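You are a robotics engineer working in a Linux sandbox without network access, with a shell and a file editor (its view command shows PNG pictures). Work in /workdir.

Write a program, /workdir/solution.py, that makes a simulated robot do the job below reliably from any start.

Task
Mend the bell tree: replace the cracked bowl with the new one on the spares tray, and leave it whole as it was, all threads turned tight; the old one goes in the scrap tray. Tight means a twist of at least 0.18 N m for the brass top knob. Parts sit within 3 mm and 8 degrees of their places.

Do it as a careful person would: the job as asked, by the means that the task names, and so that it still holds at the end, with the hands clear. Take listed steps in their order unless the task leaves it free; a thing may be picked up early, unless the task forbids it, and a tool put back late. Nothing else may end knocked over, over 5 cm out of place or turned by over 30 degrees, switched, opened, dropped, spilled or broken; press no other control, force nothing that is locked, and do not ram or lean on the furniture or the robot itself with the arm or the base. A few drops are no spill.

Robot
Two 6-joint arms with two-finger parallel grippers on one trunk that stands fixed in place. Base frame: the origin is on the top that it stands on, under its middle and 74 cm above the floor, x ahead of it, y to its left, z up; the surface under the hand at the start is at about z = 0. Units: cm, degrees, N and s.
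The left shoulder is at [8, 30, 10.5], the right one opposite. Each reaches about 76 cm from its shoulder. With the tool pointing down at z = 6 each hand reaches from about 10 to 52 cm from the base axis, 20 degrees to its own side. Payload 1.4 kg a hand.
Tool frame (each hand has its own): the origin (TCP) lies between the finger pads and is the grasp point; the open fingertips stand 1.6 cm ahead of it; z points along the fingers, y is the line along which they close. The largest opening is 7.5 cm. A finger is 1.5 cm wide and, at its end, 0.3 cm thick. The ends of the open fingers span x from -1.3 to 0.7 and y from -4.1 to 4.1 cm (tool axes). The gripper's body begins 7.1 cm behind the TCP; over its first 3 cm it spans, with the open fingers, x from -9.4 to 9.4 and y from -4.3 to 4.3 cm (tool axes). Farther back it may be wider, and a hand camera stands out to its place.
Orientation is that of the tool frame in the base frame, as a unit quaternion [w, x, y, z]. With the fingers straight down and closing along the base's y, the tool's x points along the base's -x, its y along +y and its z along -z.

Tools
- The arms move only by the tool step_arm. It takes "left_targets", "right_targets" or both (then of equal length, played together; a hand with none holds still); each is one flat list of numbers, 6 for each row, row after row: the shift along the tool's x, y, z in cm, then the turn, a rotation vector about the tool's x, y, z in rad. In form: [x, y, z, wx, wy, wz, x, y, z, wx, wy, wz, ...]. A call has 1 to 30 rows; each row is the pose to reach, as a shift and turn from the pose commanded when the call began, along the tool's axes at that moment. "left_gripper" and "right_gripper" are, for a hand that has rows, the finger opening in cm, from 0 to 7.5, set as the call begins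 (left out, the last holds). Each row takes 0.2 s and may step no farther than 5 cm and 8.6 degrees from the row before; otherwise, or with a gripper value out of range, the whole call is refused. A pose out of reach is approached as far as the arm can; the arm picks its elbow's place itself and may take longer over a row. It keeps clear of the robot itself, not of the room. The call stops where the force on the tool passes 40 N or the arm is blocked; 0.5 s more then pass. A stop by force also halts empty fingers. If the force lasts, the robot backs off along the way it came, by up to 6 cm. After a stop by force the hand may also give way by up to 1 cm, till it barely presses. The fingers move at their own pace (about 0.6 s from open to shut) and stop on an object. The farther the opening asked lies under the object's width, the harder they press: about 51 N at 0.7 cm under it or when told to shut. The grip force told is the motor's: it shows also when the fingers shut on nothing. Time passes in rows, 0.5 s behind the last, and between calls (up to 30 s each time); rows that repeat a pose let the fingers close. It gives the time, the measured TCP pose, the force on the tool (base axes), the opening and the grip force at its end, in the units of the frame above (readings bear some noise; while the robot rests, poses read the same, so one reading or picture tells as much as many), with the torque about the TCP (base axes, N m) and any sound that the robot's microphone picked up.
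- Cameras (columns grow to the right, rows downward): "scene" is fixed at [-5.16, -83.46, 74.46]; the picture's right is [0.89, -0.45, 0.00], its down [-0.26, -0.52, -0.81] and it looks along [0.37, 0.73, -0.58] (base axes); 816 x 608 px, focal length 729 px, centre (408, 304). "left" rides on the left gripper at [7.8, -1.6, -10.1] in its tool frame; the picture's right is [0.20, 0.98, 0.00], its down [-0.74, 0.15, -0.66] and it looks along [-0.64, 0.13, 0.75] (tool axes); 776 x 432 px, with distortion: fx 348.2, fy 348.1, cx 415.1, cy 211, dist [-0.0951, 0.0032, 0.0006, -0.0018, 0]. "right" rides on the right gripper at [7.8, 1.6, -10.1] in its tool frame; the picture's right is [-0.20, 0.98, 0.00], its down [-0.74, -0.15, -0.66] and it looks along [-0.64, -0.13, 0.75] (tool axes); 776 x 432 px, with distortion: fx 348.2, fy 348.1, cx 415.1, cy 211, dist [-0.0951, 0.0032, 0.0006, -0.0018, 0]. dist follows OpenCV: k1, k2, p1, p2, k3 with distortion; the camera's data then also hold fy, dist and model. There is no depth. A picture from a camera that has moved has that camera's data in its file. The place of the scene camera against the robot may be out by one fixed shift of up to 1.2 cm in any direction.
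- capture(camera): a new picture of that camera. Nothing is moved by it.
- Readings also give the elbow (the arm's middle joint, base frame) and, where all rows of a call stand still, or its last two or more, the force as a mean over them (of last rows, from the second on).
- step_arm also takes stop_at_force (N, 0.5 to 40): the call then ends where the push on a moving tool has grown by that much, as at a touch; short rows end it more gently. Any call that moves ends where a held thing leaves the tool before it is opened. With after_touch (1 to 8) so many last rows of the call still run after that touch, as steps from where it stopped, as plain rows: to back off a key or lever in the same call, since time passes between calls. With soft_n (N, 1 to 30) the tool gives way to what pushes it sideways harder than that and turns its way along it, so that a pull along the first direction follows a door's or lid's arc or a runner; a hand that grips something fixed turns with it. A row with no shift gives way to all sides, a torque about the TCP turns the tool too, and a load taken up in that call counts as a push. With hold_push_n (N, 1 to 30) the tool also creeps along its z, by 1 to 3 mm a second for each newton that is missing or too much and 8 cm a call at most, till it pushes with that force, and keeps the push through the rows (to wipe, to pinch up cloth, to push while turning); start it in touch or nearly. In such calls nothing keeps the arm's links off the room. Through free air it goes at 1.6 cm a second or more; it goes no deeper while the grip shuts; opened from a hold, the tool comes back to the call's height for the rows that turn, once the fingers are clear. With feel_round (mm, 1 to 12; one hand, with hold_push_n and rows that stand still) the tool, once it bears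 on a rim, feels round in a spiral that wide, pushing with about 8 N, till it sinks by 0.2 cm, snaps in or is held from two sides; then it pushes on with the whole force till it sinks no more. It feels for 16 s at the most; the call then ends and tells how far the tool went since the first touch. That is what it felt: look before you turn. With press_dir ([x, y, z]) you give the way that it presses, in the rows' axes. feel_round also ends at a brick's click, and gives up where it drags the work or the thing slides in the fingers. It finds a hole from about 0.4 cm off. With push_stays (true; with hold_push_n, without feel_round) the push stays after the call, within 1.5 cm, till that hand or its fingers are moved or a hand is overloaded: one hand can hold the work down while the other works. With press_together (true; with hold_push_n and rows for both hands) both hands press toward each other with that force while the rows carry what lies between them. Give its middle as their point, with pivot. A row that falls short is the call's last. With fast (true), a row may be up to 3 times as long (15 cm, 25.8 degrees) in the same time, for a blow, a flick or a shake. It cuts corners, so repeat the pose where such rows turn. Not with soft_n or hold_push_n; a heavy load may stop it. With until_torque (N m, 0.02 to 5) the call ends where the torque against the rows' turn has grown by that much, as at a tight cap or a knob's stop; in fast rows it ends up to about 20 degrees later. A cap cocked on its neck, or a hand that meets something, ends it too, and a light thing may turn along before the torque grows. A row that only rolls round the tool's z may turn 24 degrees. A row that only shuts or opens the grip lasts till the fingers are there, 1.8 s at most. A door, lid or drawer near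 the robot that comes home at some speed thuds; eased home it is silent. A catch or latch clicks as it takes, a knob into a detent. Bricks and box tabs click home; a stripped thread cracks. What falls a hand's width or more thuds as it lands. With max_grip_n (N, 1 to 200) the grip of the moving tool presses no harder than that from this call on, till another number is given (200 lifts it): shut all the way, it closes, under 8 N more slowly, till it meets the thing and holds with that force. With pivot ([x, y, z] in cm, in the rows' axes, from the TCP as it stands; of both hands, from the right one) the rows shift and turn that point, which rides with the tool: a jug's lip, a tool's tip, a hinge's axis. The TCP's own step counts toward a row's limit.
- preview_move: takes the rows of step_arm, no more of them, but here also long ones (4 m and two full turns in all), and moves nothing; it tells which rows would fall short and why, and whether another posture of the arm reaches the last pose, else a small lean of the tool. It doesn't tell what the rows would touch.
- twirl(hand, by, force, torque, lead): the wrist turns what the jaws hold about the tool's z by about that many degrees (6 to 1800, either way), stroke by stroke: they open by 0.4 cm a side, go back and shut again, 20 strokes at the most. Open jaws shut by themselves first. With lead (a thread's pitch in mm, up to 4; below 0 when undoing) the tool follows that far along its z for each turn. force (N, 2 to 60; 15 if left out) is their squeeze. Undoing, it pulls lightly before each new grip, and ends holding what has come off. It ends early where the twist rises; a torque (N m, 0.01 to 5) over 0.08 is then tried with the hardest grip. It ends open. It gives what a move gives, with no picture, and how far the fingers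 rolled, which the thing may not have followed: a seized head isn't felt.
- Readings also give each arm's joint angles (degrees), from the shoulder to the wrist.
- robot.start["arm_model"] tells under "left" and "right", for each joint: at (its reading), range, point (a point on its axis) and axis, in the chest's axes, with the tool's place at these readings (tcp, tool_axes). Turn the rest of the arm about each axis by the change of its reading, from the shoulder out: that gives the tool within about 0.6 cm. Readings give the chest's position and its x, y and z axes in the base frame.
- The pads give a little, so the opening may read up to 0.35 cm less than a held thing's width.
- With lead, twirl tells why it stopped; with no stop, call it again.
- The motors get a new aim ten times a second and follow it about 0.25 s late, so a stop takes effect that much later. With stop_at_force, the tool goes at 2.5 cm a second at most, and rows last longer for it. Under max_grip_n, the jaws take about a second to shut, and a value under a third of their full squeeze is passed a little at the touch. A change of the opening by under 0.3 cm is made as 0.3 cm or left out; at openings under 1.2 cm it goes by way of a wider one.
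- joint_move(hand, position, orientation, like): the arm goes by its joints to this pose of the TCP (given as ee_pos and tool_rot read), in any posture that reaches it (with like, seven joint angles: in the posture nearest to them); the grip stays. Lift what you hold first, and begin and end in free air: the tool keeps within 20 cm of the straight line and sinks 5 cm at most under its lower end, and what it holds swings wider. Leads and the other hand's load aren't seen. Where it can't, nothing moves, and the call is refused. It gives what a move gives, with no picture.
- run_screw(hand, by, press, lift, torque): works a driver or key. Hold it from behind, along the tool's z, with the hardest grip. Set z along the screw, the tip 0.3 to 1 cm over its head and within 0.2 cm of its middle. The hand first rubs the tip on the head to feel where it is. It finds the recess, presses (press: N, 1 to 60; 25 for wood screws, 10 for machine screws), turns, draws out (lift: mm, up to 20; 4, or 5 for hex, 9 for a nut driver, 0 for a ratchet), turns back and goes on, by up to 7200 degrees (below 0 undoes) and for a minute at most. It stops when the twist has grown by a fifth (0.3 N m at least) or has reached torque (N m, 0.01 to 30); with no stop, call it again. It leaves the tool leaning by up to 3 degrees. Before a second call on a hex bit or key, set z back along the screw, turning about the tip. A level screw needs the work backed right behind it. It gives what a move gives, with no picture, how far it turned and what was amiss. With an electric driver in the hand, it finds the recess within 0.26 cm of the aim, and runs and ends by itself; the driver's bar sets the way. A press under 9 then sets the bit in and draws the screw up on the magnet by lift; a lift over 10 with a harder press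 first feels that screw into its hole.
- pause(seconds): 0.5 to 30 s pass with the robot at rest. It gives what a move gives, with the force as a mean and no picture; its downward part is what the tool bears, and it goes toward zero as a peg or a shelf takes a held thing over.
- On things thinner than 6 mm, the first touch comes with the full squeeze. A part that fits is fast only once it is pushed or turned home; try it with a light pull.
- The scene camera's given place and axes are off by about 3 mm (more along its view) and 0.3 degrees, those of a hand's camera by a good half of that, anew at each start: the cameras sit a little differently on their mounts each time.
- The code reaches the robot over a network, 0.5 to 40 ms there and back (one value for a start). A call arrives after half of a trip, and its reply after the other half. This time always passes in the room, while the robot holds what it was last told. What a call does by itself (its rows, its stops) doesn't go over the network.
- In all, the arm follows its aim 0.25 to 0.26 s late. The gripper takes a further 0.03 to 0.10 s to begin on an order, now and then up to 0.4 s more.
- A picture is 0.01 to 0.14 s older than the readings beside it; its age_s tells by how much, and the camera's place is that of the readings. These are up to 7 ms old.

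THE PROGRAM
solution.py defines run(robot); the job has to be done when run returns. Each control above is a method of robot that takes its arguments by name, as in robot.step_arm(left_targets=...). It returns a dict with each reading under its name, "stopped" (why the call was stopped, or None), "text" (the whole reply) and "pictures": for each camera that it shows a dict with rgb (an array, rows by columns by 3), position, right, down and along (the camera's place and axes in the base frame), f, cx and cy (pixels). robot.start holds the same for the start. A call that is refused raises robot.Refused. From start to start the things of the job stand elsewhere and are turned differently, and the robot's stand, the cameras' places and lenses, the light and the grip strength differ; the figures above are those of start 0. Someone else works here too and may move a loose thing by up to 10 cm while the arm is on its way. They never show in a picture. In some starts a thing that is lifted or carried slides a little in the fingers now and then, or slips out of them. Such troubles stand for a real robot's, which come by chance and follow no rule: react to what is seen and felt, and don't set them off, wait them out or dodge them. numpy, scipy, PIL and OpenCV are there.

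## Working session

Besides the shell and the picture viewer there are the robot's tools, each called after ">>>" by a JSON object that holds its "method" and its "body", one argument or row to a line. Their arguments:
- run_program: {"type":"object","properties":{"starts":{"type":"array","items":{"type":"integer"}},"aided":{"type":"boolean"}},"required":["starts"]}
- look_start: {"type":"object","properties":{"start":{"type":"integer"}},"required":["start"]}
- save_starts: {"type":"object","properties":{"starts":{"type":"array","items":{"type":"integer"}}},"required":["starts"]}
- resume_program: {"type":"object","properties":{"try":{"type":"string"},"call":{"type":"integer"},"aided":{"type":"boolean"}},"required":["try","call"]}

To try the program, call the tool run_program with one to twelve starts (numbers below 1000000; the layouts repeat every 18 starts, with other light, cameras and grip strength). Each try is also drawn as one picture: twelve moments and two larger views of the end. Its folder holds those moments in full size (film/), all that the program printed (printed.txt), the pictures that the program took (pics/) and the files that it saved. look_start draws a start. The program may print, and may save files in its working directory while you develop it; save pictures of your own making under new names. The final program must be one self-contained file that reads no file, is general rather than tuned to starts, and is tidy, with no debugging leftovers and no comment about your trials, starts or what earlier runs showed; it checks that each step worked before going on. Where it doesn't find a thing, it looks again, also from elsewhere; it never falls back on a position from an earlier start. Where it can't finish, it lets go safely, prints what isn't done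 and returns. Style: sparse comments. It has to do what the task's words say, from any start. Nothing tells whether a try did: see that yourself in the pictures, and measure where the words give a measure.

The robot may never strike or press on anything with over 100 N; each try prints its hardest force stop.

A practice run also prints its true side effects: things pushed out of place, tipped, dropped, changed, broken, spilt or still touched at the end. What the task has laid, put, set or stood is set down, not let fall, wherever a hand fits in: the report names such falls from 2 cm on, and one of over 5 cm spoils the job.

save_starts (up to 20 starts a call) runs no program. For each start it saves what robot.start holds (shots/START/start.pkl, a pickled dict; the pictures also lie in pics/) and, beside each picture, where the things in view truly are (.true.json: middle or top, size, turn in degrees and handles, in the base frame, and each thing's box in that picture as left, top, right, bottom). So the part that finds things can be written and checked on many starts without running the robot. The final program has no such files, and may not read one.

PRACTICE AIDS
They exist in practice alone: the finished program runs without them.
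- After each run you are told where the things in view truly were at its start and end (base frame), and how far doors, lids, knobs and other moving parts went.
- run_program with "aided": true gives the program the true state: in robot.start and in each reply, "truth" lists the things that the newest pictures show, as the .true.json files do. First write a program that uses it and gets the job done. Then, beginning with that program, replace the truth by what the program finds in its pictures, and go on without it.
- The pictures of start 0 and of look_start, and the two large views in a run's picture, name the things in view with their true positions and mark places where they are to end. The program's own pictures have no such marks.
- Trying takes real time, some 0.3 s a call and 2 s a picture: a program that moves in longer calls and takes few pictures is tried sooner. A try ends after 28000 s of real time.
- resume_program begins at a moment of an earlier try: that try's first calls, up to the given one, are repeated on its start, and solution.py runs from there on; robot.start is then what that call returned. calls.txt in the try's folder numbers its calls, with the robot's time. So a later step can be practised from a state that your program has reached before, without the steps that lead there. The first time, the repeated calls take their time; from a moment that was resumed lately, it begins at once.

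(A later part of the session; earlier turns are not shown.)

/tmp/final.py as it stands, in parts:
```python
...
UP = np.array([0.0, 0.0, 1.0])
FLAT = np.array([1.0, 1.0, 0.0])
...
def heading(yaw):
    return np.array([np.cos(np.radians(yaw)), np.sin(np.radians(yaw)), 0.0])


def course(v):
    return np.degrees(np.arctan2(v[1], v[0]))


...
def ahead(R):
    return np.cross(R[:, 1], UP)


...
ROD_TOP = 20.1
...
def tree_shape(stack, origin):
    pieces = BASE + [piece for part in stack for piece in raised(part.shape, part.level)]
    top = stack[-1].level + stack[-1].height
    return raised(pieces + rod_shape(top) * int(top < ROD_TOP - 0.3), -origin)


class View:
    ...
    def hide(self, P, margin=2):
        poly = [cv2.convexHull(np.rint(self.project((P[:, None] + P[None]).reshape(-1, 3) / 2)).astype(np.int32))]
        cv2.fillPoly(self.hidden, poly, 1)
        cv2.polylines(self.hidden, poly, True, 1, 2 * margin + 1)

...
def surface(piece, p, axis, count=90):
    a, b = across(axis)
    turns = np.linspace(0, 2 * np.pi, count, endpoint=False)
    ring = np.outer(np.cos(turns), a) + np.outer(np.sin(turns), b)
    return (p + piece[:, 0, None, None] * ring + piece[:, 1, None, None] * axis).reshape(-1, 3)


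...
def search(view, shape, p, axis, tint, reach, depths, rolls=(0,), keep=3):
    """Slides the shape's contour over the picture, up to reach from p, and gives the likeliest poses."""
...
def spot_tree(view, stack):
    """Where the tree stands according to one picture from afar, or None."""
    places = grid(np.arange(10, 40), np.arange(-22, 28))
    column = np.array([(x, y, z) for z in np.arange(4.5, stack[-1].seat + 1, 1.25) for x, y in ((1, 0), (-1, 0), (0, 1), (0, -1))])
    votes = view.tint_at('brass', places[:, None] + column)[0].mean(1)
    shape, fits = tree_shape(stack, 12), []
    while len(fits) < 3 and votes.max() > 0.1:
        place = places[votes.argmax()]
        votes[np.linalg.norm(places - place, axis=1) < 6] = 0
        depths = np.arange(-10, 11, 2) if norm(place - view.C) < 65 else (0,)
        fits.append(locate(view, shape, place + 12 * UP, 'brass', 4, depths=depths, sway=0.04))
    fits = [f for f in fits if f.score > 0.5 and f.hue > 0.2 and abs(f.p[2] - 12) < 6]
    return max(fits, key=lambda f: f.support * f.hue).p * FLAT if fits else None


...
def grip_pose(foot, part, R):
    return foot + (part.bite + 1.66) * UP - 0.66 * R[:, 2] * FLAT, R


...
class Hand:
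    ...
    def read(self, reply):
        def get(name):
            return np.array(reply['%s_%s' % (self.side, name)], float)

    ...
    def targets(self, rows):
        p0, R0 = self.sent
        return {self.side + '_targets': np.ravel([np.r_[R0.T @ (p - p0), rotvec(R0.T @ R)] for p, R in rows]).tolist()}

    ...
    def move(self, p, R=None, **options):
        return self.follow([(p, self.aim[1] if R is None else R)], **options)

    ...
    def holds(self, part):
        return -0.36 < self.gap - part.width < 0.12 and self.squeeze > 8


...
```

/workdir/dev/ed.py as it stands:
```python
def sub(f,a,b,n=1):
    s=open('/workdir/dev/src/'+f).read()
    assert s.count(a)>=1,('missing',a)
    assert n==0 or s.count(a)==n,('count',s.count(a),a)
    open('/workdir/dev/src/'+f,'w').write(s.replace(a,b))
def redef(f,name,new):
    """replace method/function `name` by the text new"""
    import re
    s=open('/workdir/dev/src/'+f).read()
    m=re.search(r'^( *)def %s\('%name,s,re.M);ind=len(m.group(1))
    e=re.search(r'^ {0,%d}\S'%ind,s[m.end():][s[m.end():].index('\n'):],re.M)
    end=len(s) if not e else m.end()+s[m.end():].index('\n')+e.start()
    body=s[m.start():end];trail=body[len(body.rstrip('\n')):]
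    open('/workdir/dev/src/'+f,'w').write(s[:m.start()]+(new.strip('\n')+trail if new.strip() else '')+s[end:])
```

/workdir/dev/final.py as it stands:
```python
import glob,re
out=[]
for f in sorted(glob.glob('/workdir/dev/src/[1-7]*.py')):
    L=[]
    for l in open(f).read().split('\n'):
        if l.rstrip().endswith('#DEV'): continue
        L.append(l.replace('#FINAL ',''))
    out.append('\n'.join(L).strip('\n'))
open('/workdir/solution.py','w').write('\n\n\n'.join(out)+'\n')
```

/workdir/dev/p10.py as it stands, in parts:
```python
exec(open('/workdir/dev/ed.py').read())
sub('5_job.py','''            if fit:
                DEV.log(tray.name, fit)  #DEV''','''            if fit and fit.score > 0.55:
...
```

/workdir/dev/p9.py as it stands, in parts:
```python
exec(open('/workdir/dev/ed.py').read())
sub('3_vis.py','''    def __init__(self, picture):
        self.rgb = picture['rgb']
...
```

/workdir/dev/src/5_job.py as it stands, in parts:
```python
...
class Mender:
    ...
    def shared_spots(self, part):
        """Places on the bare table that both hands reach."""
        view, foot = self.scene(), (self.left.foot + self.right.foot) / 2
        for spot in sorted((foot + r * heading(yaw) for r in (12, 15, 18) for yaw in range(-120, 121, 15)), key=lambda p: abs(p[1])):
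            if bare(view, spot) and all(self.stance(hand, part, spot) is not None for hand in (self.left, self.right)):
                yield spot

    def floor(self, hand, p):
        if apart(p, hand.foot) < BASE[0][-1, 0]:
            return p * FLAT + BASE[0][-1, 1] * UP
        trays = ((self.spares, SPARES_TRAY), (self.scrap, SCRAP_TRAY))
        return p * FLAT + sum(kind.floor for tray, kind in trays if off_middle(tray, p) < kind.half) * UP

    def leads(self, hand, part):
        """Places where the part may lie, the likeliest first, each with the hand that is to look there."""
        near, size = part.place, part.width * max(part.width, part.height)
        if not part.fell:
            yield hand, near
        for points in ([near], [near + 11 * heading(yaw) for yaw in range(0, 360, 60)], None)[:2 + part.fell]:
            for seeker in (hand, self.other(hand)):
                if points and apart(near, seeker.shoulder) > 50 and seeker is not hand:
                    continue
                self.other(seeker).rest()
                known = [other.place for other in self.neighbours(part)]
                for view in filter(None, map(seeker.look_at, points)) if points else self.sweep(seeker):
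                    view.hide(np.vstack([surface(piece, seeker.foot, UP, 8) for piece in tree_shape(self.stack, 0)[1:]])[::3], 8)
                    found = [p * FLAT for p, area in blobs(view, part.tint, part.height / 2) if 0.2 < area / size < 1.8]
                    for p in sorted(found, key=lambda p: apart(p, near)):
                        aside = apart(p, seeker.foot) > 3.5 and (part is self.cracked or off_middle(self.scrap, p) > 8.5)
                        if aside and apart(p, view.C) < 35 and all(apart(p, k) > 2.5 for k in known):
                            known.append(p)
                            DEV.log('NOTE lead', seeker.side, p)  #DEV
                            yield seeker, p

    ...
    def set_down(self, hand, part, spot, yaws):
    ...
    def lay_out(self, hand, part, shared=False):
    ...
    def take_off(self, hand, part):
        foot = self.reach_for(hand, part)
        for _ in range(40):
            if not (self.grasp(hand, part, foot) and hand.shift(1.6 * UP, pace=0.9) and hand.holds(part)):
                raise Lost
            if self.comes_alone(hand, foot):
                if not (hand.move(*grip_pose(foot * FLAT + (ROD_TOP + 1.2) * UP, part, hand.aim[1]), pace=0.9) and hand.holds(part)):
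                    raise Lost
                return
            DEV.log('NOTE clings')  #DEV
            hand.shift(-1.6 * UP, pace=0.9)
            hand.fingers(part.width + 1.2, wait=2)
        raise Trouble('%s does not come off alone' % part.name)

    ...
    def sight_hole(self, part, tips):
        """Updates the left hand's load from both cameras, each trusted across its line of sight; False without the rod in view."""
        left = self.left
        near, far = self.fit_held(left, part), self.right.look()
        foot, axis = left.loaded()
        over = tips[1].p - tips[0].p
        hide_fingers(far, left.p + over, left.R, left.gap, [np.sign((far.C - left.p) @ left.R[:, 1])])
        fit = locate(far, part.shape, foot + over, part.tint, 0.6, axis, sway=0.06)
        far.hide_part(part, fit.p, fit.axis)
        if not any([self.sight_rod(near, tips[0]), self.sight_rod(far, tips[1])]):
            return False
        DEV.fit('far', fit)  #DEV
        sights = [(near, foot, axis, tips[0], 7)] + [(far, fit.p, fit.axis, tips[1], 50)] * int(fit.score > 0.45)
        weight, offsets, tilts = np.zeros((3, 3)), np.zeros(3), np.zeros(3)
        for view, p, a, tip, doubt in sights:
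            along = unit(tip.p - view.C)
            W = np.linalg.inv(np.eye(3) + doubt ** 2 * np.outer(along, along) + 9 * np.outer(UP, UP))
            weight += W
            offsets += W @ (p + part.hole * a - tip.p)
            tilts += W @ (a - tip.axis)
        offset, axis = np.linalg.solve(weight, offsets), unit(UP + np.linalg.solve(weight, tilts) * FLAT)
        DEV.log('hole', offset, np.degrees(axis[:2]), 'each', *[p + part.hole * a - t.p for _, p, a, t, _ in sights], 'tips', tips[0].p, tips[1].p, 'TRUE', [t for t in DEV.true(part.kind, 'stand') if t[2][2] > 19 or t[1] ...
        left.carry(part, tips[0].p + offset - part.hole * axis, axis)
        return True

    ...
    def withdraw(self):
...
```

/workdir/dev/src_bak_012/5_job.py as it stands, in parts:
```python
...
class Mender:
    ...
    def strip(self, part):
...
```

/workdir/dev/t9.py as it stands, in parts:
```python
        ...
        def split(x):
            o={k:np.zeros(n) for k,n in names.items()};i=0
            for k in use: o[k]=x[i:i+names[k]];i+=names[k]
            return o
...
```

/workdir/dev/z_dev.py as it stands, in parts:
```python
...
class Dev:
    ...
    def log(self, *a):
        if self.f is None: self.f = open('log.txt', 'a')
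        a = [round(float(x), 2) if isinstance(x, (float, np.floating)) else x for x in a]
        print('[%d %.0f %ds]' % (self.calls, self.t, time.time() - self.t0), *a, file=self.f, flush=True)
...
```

View /workdir/runs/025_start106/film.png

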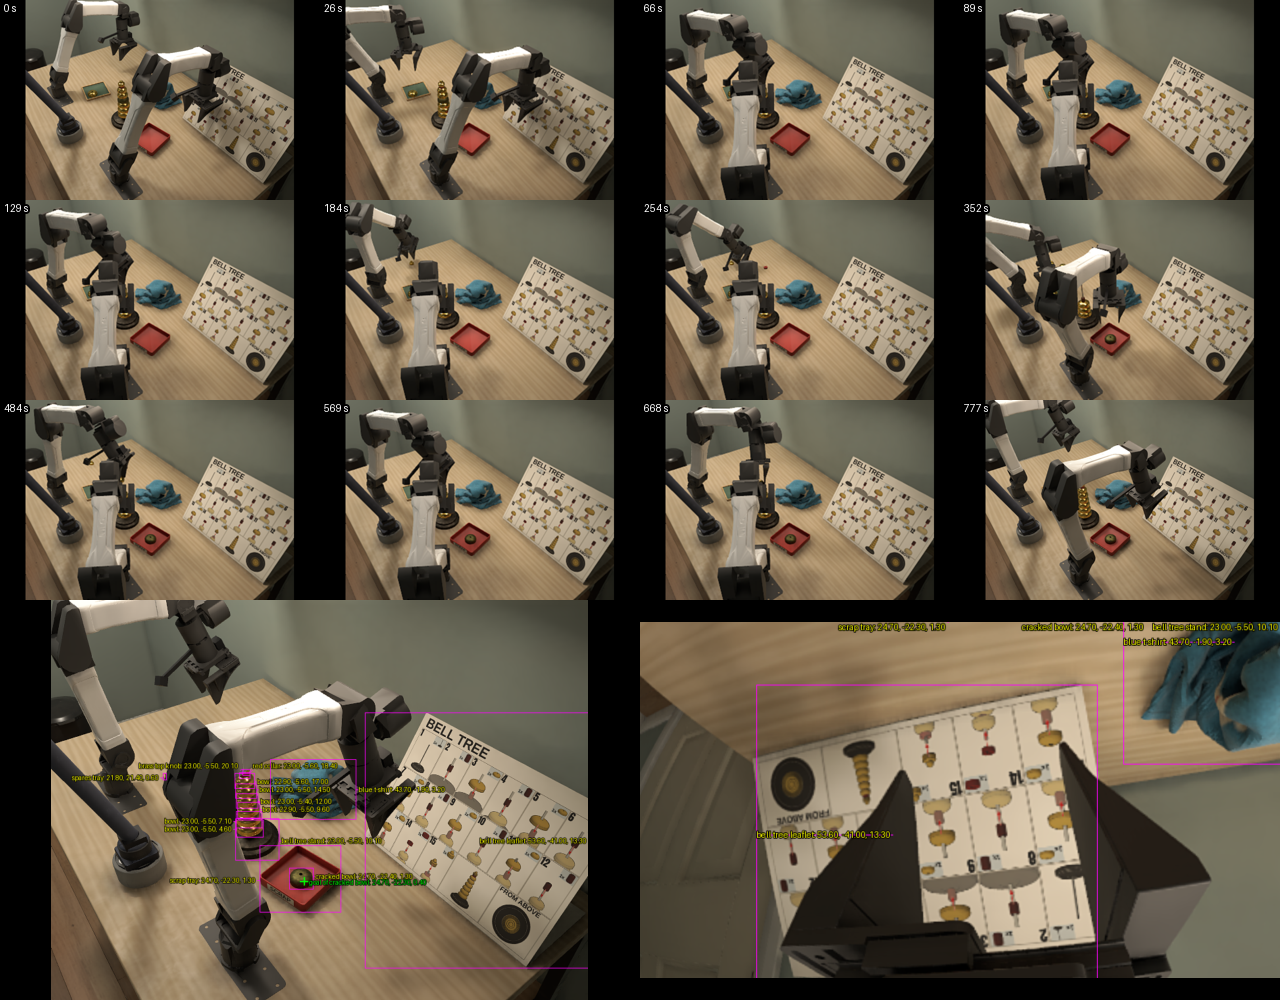

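```bash
cd /workdir/dev; cat > t33.py <<'E'
import re,sys,glob
for d in sorted(glob.glob('/workdir/runs/%s*'%sys.argv[1])):
    print(d.split('/')[-1]); T=[];A=[];K=[]
    for l in open(d+'/log.txt'):
        m=re.search(r'\] tighten (\S+) (\S+) (\S+) (.*)',l)
        if m:
            T.append(float(m.group(2)));A.append(float(m.group(3)))
            k=re.findall(r"\('(\w+)[^\]]*\], (\S+),",m.group(4)); K.append({a:float(b) for a,b in k})
        if 'NOTE twist' in l:
            print('   T',' '.join('%3d'%round(100*t) for t in T)); print('   a',' '.join('%3d'%round(10*t) for t in A))
            if K[0]: print('   k',' '.join('%3d'%((k.get('brass',0)-k.get('bell',0)+180)%360-180) for k in K))
            T=[];A=[];K=[]
E
python3 t33.py 025; python3 t33.py 020_start8
```

```text
025_start100
   T   7   3  13   2  15  23  15  24  23  25  25  30  32  27  21  28  30  28  30  28
   a  10  10   8   5  16  16  17  20  20  22  21  20  25  28  21  26  28  22  29  23
   T   1   4   4   2  28  26  32  35  30  35  30  37
   a   9   7  10  10  22  28  27  26  27  31  34  33
025_start101
   T   4   5   0   5  21  20  24  24  26  23  28  26  28  25  30  27  33  27  27  25
   a   9   6   8   8  18  17  18  24  20  20  19  18  21  23  24  25  23  21  27  27
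   T   0   4   1   3  20  24   9  13  32  35  36  36  35  42
   a   8   8   9   9  28  24  22  22  28  33  29  29  33  31
025_start102
   T   4   1   2   4  13  16  18  20  22  26  28  25  27  22  27  24  28  28  30  35
   a   5   6   8   7  11  18  15  16  14  17  16  20  18  18  19  21  18  20  19  21
   T   1  -3   2   5   3   5  18  28  34  39  40  39  40
   a  10   5   5   6  12  14  19  28  29  28  24  29  29
025_start103
   T   5   4   2   5  19  23  18  27  30  23  24  23  20  31  23  28  25  25  26  33
   a   7   6   5   3  13  12  16  13  16  17  14  13  12  14  14  14  16  16  19  16
   T   2   4   4   2  28  43  47  34  39  42  37
   a   5   5   5   2  20  24  26  29  28  30  31
025_start104
   T   2   3   5   2  11  18  17  19  20  23  18  21  21  18  23  29  26  28  25  31
   a   3   8   8   8  12  16  17  16  21  19  23  20  26  26  23  26  26  25  24  24
   T   7   5  16   5  26  39  33  35  30  26  22  10  10  33  38  38  40  36  38
   a   7   6   5   9  22  23  25  28  29  24  25  16  19  25  28  26  24  28  28
025_start105
   T  -3   4   3   3   9  23  16  19  19  21  19  20  21  22  25  18   3  19  23  26
   a   3   6   6   7  13  11  14  19  17  18  18  19  22  17  22  18  15  13  17  22
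   T   1   0   5   4  25  27  26  29  33  38  34  33  37  37  28  26  14
   a   3   2   4   5  16  20  25  23  24  25  26  24  26  26  18  16   8
025_start106
   T   5   5   3   3  15  24  14  18  15  19  17  23  21  30  29  25  28  21  31  15
   a   6   6   6   8  12  13  16  18  22  20  20  23  23  22  25  26  24  25  21  18
   T   3  -4   3   2  28  28  33  26  18  16   7  36  40  40  30  41
   a   5   5   5   7  25  25  31  26  22  19  19  26  28  29  26  29
025_start107
   T   5   3   3   2  12  15  32  18  22  21  10  22  21  20  14  26  26  28  31  32
   a  11   6   9   6  18  15  17  19  19  22  17  12  19  17  16  18  17  18  19  16
   T   8   5   1   2  25  27  28  34  33  29  35  30  34  35  22
   a   5  10   8   8  21  22  21  26  25  26  24  27  27  23  20
025_start108
   T -12   4   4   3   4   9  13  26  24  21  16  19  22  25  24  28  28  32  25  28
   a   2   5   4   6  15  17  16  17  15  13  16  15  16  16  22  16  17  12  15  17
   T   7   5   4   4  23  27  33  43  36  36  37  30  22   7  25  34  39
   a   6   3   4   6  19  23  20  21  26  25  22  20  19   8  16  22  22
025_start11
   T   3   8   0   5  16  16  15  21  21  19  26  25  22  24  31  31  30  28  22  26
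   a   9   8  10   8  13  15  15  16  16  15  16  14  14  17  16  18  18  14  13  15
   T   5   3   4   5  14  29  27  36  35  31  30  22   5  24  34  50  36
   a   8   8   9   9  18  22  26  23  28  30  24  21  12  17  27  26  26
025_start75
   T   0   3   1   3   8  21  24  24  23  24  22  22  31  30  34  25  29  34  34  27
   a   7   5   4   6  14  18  17  22  20  17  19  19  18  17  16  19  16  18  17  20
   T   2   3   4   4  31  33  33  33  26
   a   5   8   4   7  22  26  28  27  28
025_start78
   T   4   4   5   5  11  11   9  16  20  19  21  19  20  20  22  22  26  20  24  22
   a   4   7   6   4  14  14  16  19  20  21  15  17  18  18  18  17  19  20  22  16
   T  -2   5   1   7  21  27  24  25  31  32  27  46  32  32  26  19   3  21  28  33
   a   7   7   7   5  19  22  23  22  26  23  23  25  25  20  22  17  15  18  22  24
   T   2   2   2   7  27  32  27  21   3  12  29  41  44
   a   6   6   7   9  21  25  22  20  11  13  22  31  28
020_start80
   T   2   4   2   3  14   6   6  19  19  23  23  26  20  20  21  27  22  22  22  32
   a   7   6   6  10  17  15  17  19  18  24  23  24  20  19  19  24  20  22  24  23
   k  47  47  47  47  46  46  46  44  40  37  33  29  25  21  17  14  10   6   3  -1
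   T   3   4   1   7  34  33  32  31  26  17   9  22  31  36  36  38  46  60
   a   8   7   8   8  22  25  29  28  25  20  19  20  29  28  29  28  33  29
   k  -1  -1  -1  -1  -3  -6  -8  -8  -8  -8  -8  -8  -9 -12 -16 -20 -23 -26
020_start82
   T   1   2   3   3  17  19  16  16  28  16  27  23  25  24  23  28  24  24  28  27
   a   4   7   7   7  14  18  17  21  21  24  21  21  20  18  26  26  27  25  23  24
   k  14  14  14  14  11   8   4   0  -4  -6 -11 -15 -19 -23 -26 -30 -33 -38 -42 -45
   T   2  -1   4   8  29  27  31  32  33  35  37  35  35
   a   4   5   6   6  23  25  26  25  31  33  32  32  30
   k -45 -45 -45 -45 -47 -51 -54 -58 -61 -64 -68 -72 -72
020_start83
   T   3   0   3   6  14  17  18  21  20  17  29  25  25  24  21  22  27  29  30  25
   a   9   9  11   9  18  16  19  21  20  20  20  19  20  21  24  24  23  24  23  26
   k  18  18  18  18  15  10   7   3  -2  -6 -10 -14 -18 -22 -25 -29 -33 -37 -41 -45
   T   7   8   3   4  23  31  30  28  35  27  26   3   6  24  39  41  36  33  36
   a   9  11  10  11  26  26  26  31  29  32  27  19  16  25  30  32  32  29  26
   k -45 -45 -45 -45 -46 -50 -54 -57 -59 -60 -60 -60 -60 -60 -62 -65 -68 -72 -76
020_start84
   T   7   4   3   3  18  21  17  18  18  19  24  15  24  26  26  29  26  32  34  25
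   a   8   7   9   4  13  18  18  17  20  23  22  22  20  22  24  23  23  25  25  23
   k 135 135 135 135 132 128 125 121 117 114 110 106 102  98  94  90  86  83  80  79
   T   4   1  12   2  30  30  28  39  40  61  37
   a   5   5   5   6  25  22  28  28  30  29  33
   k  79  79  79  79  79  75  72  68  65  62  58
020_start85
   T   2   3   2   2  19  16  24  25  26  24  25  26  23  25  25  24  28  26  24  36
   a  10  10  10   9  18  21  23  24  25  25  25  27  27  23  26  26  25  26  28  28
   k 120 120 120 120 117 113 109 105 101  97  93  90  86  81  78  74  70  66  62  59
   T   0   1   2   6  14   7   8  30  41  32  34  34  38  38
   a   8   8  11   8  19  22  20  31  33  36  35  34  32  35
   k  59  59  59  59  58  58  58  58  55  52  48  44  40  36
```

```bash
cd /workdir/dev; python3 final.py; cat > lint.py <<'E'
import ast,re,collections,builtins
src=open('/workdir/solution.py').read(); t=ast.parse(src)
words=collections.Counter(re.findall(r'\w+',src))
for n in ast.walk(t):
    if isinstance(n,(ast.FunctionDef,ast.ClassDef)) and words[n.name]<2: print('unused def',n.name)
    if isinstance(n,ast.FunctionDef):
        st={x.id for x in ast.walk(n) if isinstance(x,ast.Name) and isinstance(x.ctx,ast.Store)}|{a.arg for a in n.args.args}
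        ld={x.id for x in ast.walk(n) if isinstance(x,ast.Name) and isinstance(x.ctx,ast.Load)}
        if st-ld-{'_','self'}: print('unused local',n.name,st-ld-{'_','self'})
for n in t.body:
    if isinstance(n,ast.Assign) and words[n.targets[0].id]<2: print('unused const',n.targets[0].id)
stored={x.attr for x in ast.walk(t) if isinstance(x,ast.Attribute) and isinstance(x.ctx,ast.Store)}
loaded={x.attr for x in ast.walk(t) if isinstance(x,ast.Attribute) and isinstance(x.ctx,ast.Load)}
print('attrs never read',stored-loaded)
defined={x.id for x in ast.walk(t) if isinstance(x,ast.Name) and isinstance(x.ctx,ast.Store)}|{x.arg for x in ast.walk(t) if isinstance(x,ast.arg)}|{x.name for x in ast.walk(t) if isinstance(x,(ast.FunctionDef,ast.ClassDef,ast.ExceptHandler))}|{(a.asname or a.name) for x in ast.walk(t) if isinstance(x,(ast.Import,ast.ImportFrom)) for a in x.names}
print('undefined',{x.id for x in ast.walk(t) if isinstance(x,ast.Name)}-defined-set(dir(builtins)))
for i,l in enumerate(src.split('\n')):
    if len(l)>128: print(i+1,len(l),l.strip()[:90])
E
python3 lint.py; grep -n '#' ../solution.py; grep -n -e 'open(' -e 'print' -e pickle ../solution.py; tail -62 ../solution.py
```

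```text
unused def run
attrs never read set()
undefined set()
405 131 column = np.array([(x, y, z) for z in np.arange(4.5, stack[-1].seat + 1, 1.25) for x, y in
897 133 for spot in sorted((foot + r * heading(yaw) for r in (12, 15, 18) for yaw in range(-120, 1
919 129 view.hide(np.vstack([surface(piece, seeker.foot, UP, 8) for piece in tree_shape(self.stack
1198 133 if not (hand.move(*grip_pose(foot * FLAT + (ROD_TOP + 1.2) * UP, part, hand.aim[1]), pace=
1219 131 """Updates the left hand's load from both cameras, each trusted across its line of sight; 
90:# Shapes are lists of coaxial convex pieces, each a profile of (radius, height).
424:        # The walls may bear a label, so a wrong colour counts only within the rim.
779:    # Finding things
927:    # Taking and laying
1101:    # At the tree
1314:    # The knob
1402:    # The job
1461:            print('Not done: %s, and all that follows (%s).' % (name, trouble))
1464:        print('The bell tree is mended.')
    def survey(self):
        self.left.anchor()
        self.right.anchor()
        self.find_tree(self.left)
        self.calibrate(self.left, [(0, 2, 25.5, 34), (40, 2, 25, 40), (-45, 2, 25, 42), (-45, 11, 14, 35), (-15, 10, 16, 25)])
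        self.spares, view = self.find_tray(self.left, SPARES_TRAY)
        self.calibrate(self.right, [(0, 14, 19, 42), (-35, 12, 15, 30), (0, 4, 25, 35)])
        self.scrap = self.find_tray(self.right, SCRAP_TRAY)[0]
        self.watch()
        if self.shine.min() > -0.3:
            raise Trouble('no bowl looks cracked')
        index = 1 + 2 * int(self.shine.argmin())
        self.spots = self.free_spots(len(self.stack) - index - 1)
        self.cracked, new = self.stack[index], make_stack()[index]
        brass = [patch for patch in blobs(view, 'brass', 1.5) if off_middle(self.spares, patch[0]) < 5]
        new.name, new.place = 'the new bowl', max(brass, key=lambda patch: patch[1], default=[self.spares.p])[0]
        self.parts.insert(index, new)

    def transfer(self, hand, part, deliver):
        """Takes the part from wherever it is and delivers it; starts over if it gets away."""
        for _ in range(7):
            try:
                if part in self.stack:
                    (self.unscrew if part.kind == 'knob' else self.take_off)(hand, part)
                    self.stack.remove(part)
                else:
                    self.pick_up(hand, part)
                return deliver(hand, part)
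            except Lost:
                self.trace(hand, part)
        raise Trouble('%s keeps getting away' % part.name)

    def steps(self):
        yield 'looking the job over', self.survey
        above = self.parts[self.parts.index(self.cracked) + 1:]
        for part in above[::-1]:
            yield 'taking off ' + part.name, self.transfer, self.left, part, self.lay_out
        yield 'scrapping the cracked bowl', self.transfer, self.right, self.cracked, self.discard
        for part in self.parts:
            if part not in self.stack and part is not self.cracked:
                yield 'putting on ' + part.name, self.transfer, self.left, part, self.put_on

    def withdraw(self):
        for hand in (self.left, self.right):
            if hand.part and hand.holds(hand.part):
                with suppress(Trouble, Lost, self.robot.Refused):
                    self.lay_out(hand, hand.part)
            with suppress(Trouble, self.robot.Refused):
                hand.rest()


def run(robot):
    job = Mender(robot)
    for name, step, *args in job.steps():
        try:
            step(*args)
        except (Trouble, robot.Refused) as trouble:
            print('Not done: %s, and all that follows (%s).' % (name, trouble))
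            break
    else:
        print('The bell tree is mended.')
    job.withdraw()
```

```bash
cd /workdir/dev; cat > p11.py <<'E'
exec(open('/workdir/dev/ed.py').read())
sub('5_job.py','''    def withdraw(self):
        for hand in (self.left, self.right):
            if hand.part and hand.holds(hand.part):
                with suppress(Trouble, Lost, self.robot.Refused):
                    self.lay_out(hand, hand.part)
''','''    def withdraw(self):
        def lay_here(hand, part):
            self.set_down(hand, part, self.floor(hand, hand.p), [course(ahead(hand.R))])

        for hand in (self.left, self.right):
            for let_go in (self.lay_out, lay_here):
                if hand.part and hand.holds(hand.part):
                    with suppress(Trouble, Lost, self.robot.Refused):
                        let_go(hand, hand.part)
''')
sub('3_vis.py','''    column = np.array([(x, y, z) for z in np.arange(4.5, stack[-1].seat + 1, 1.25) for x, y in ((1, 0), (-1, 0), (0, 1), (0, -1))])
''','''    column = np.array([heading(yaw) + z * UP for z in np.arange(4.5, stack[-1].seat + 1, 1.25) for yaw in range(0, 360, 90)])
''')
sub('5_job.py','''        for spot in sorted((foot + r * heading(yaw) for r in (12, 15, 18) for yaw in range(-120, 121, 15)), key=lambda p: abs(p[1])):
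''','''        around = [foot + r * heading(yaw) for r in (12, 15, 18) for yaw in range(-120, 121, 15)]
        for spot in sorted(around, key=lambda p: abs(p[1])):
''')
sub('5_job.py','''                    view.hide(np.vstack([surface(piece, seeker.foot, UP, 8) for piece in tree_shape(self.stack, 0)[1:]])[::3], 8)
''','''                    tree = [surface(piece, seeker.foot, UP, 8) for piece in tree_shape(self.stack, 0)[1:]]
                    view.hide(np.vstack(tree)[::3], 8)
''')
sub('5_job.py','''                if not (hand.move(*grip_pose(foot * FLAT + (ROD_TOP + 1.2) * UP, part, hand.aim[1]), pace=0.9) and hand.holds(part)):
''','''                over = grip_pose(foot * FLAT + (ROD_TOP + 1.2) * UP, part, hand.aim[1])
                if not (hand.move(*over, pace=0.9) and hand.holds(part)):
''')
sub('5_job.py','''each trusted across its line of sight; False without the rod in view."""''','''each trusted across its line of sight; False if no rod is seen."""''')
E
python3 p11.py; python3 final.py; python3 lint.py; wc ../solution.py; grep -c DEV ../solution.py; cp ../solution.py final_a.py
```

```text
unused def run
attrs never read set()
undefined set()
 1472  8946 69699 ../solution.py
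0
```

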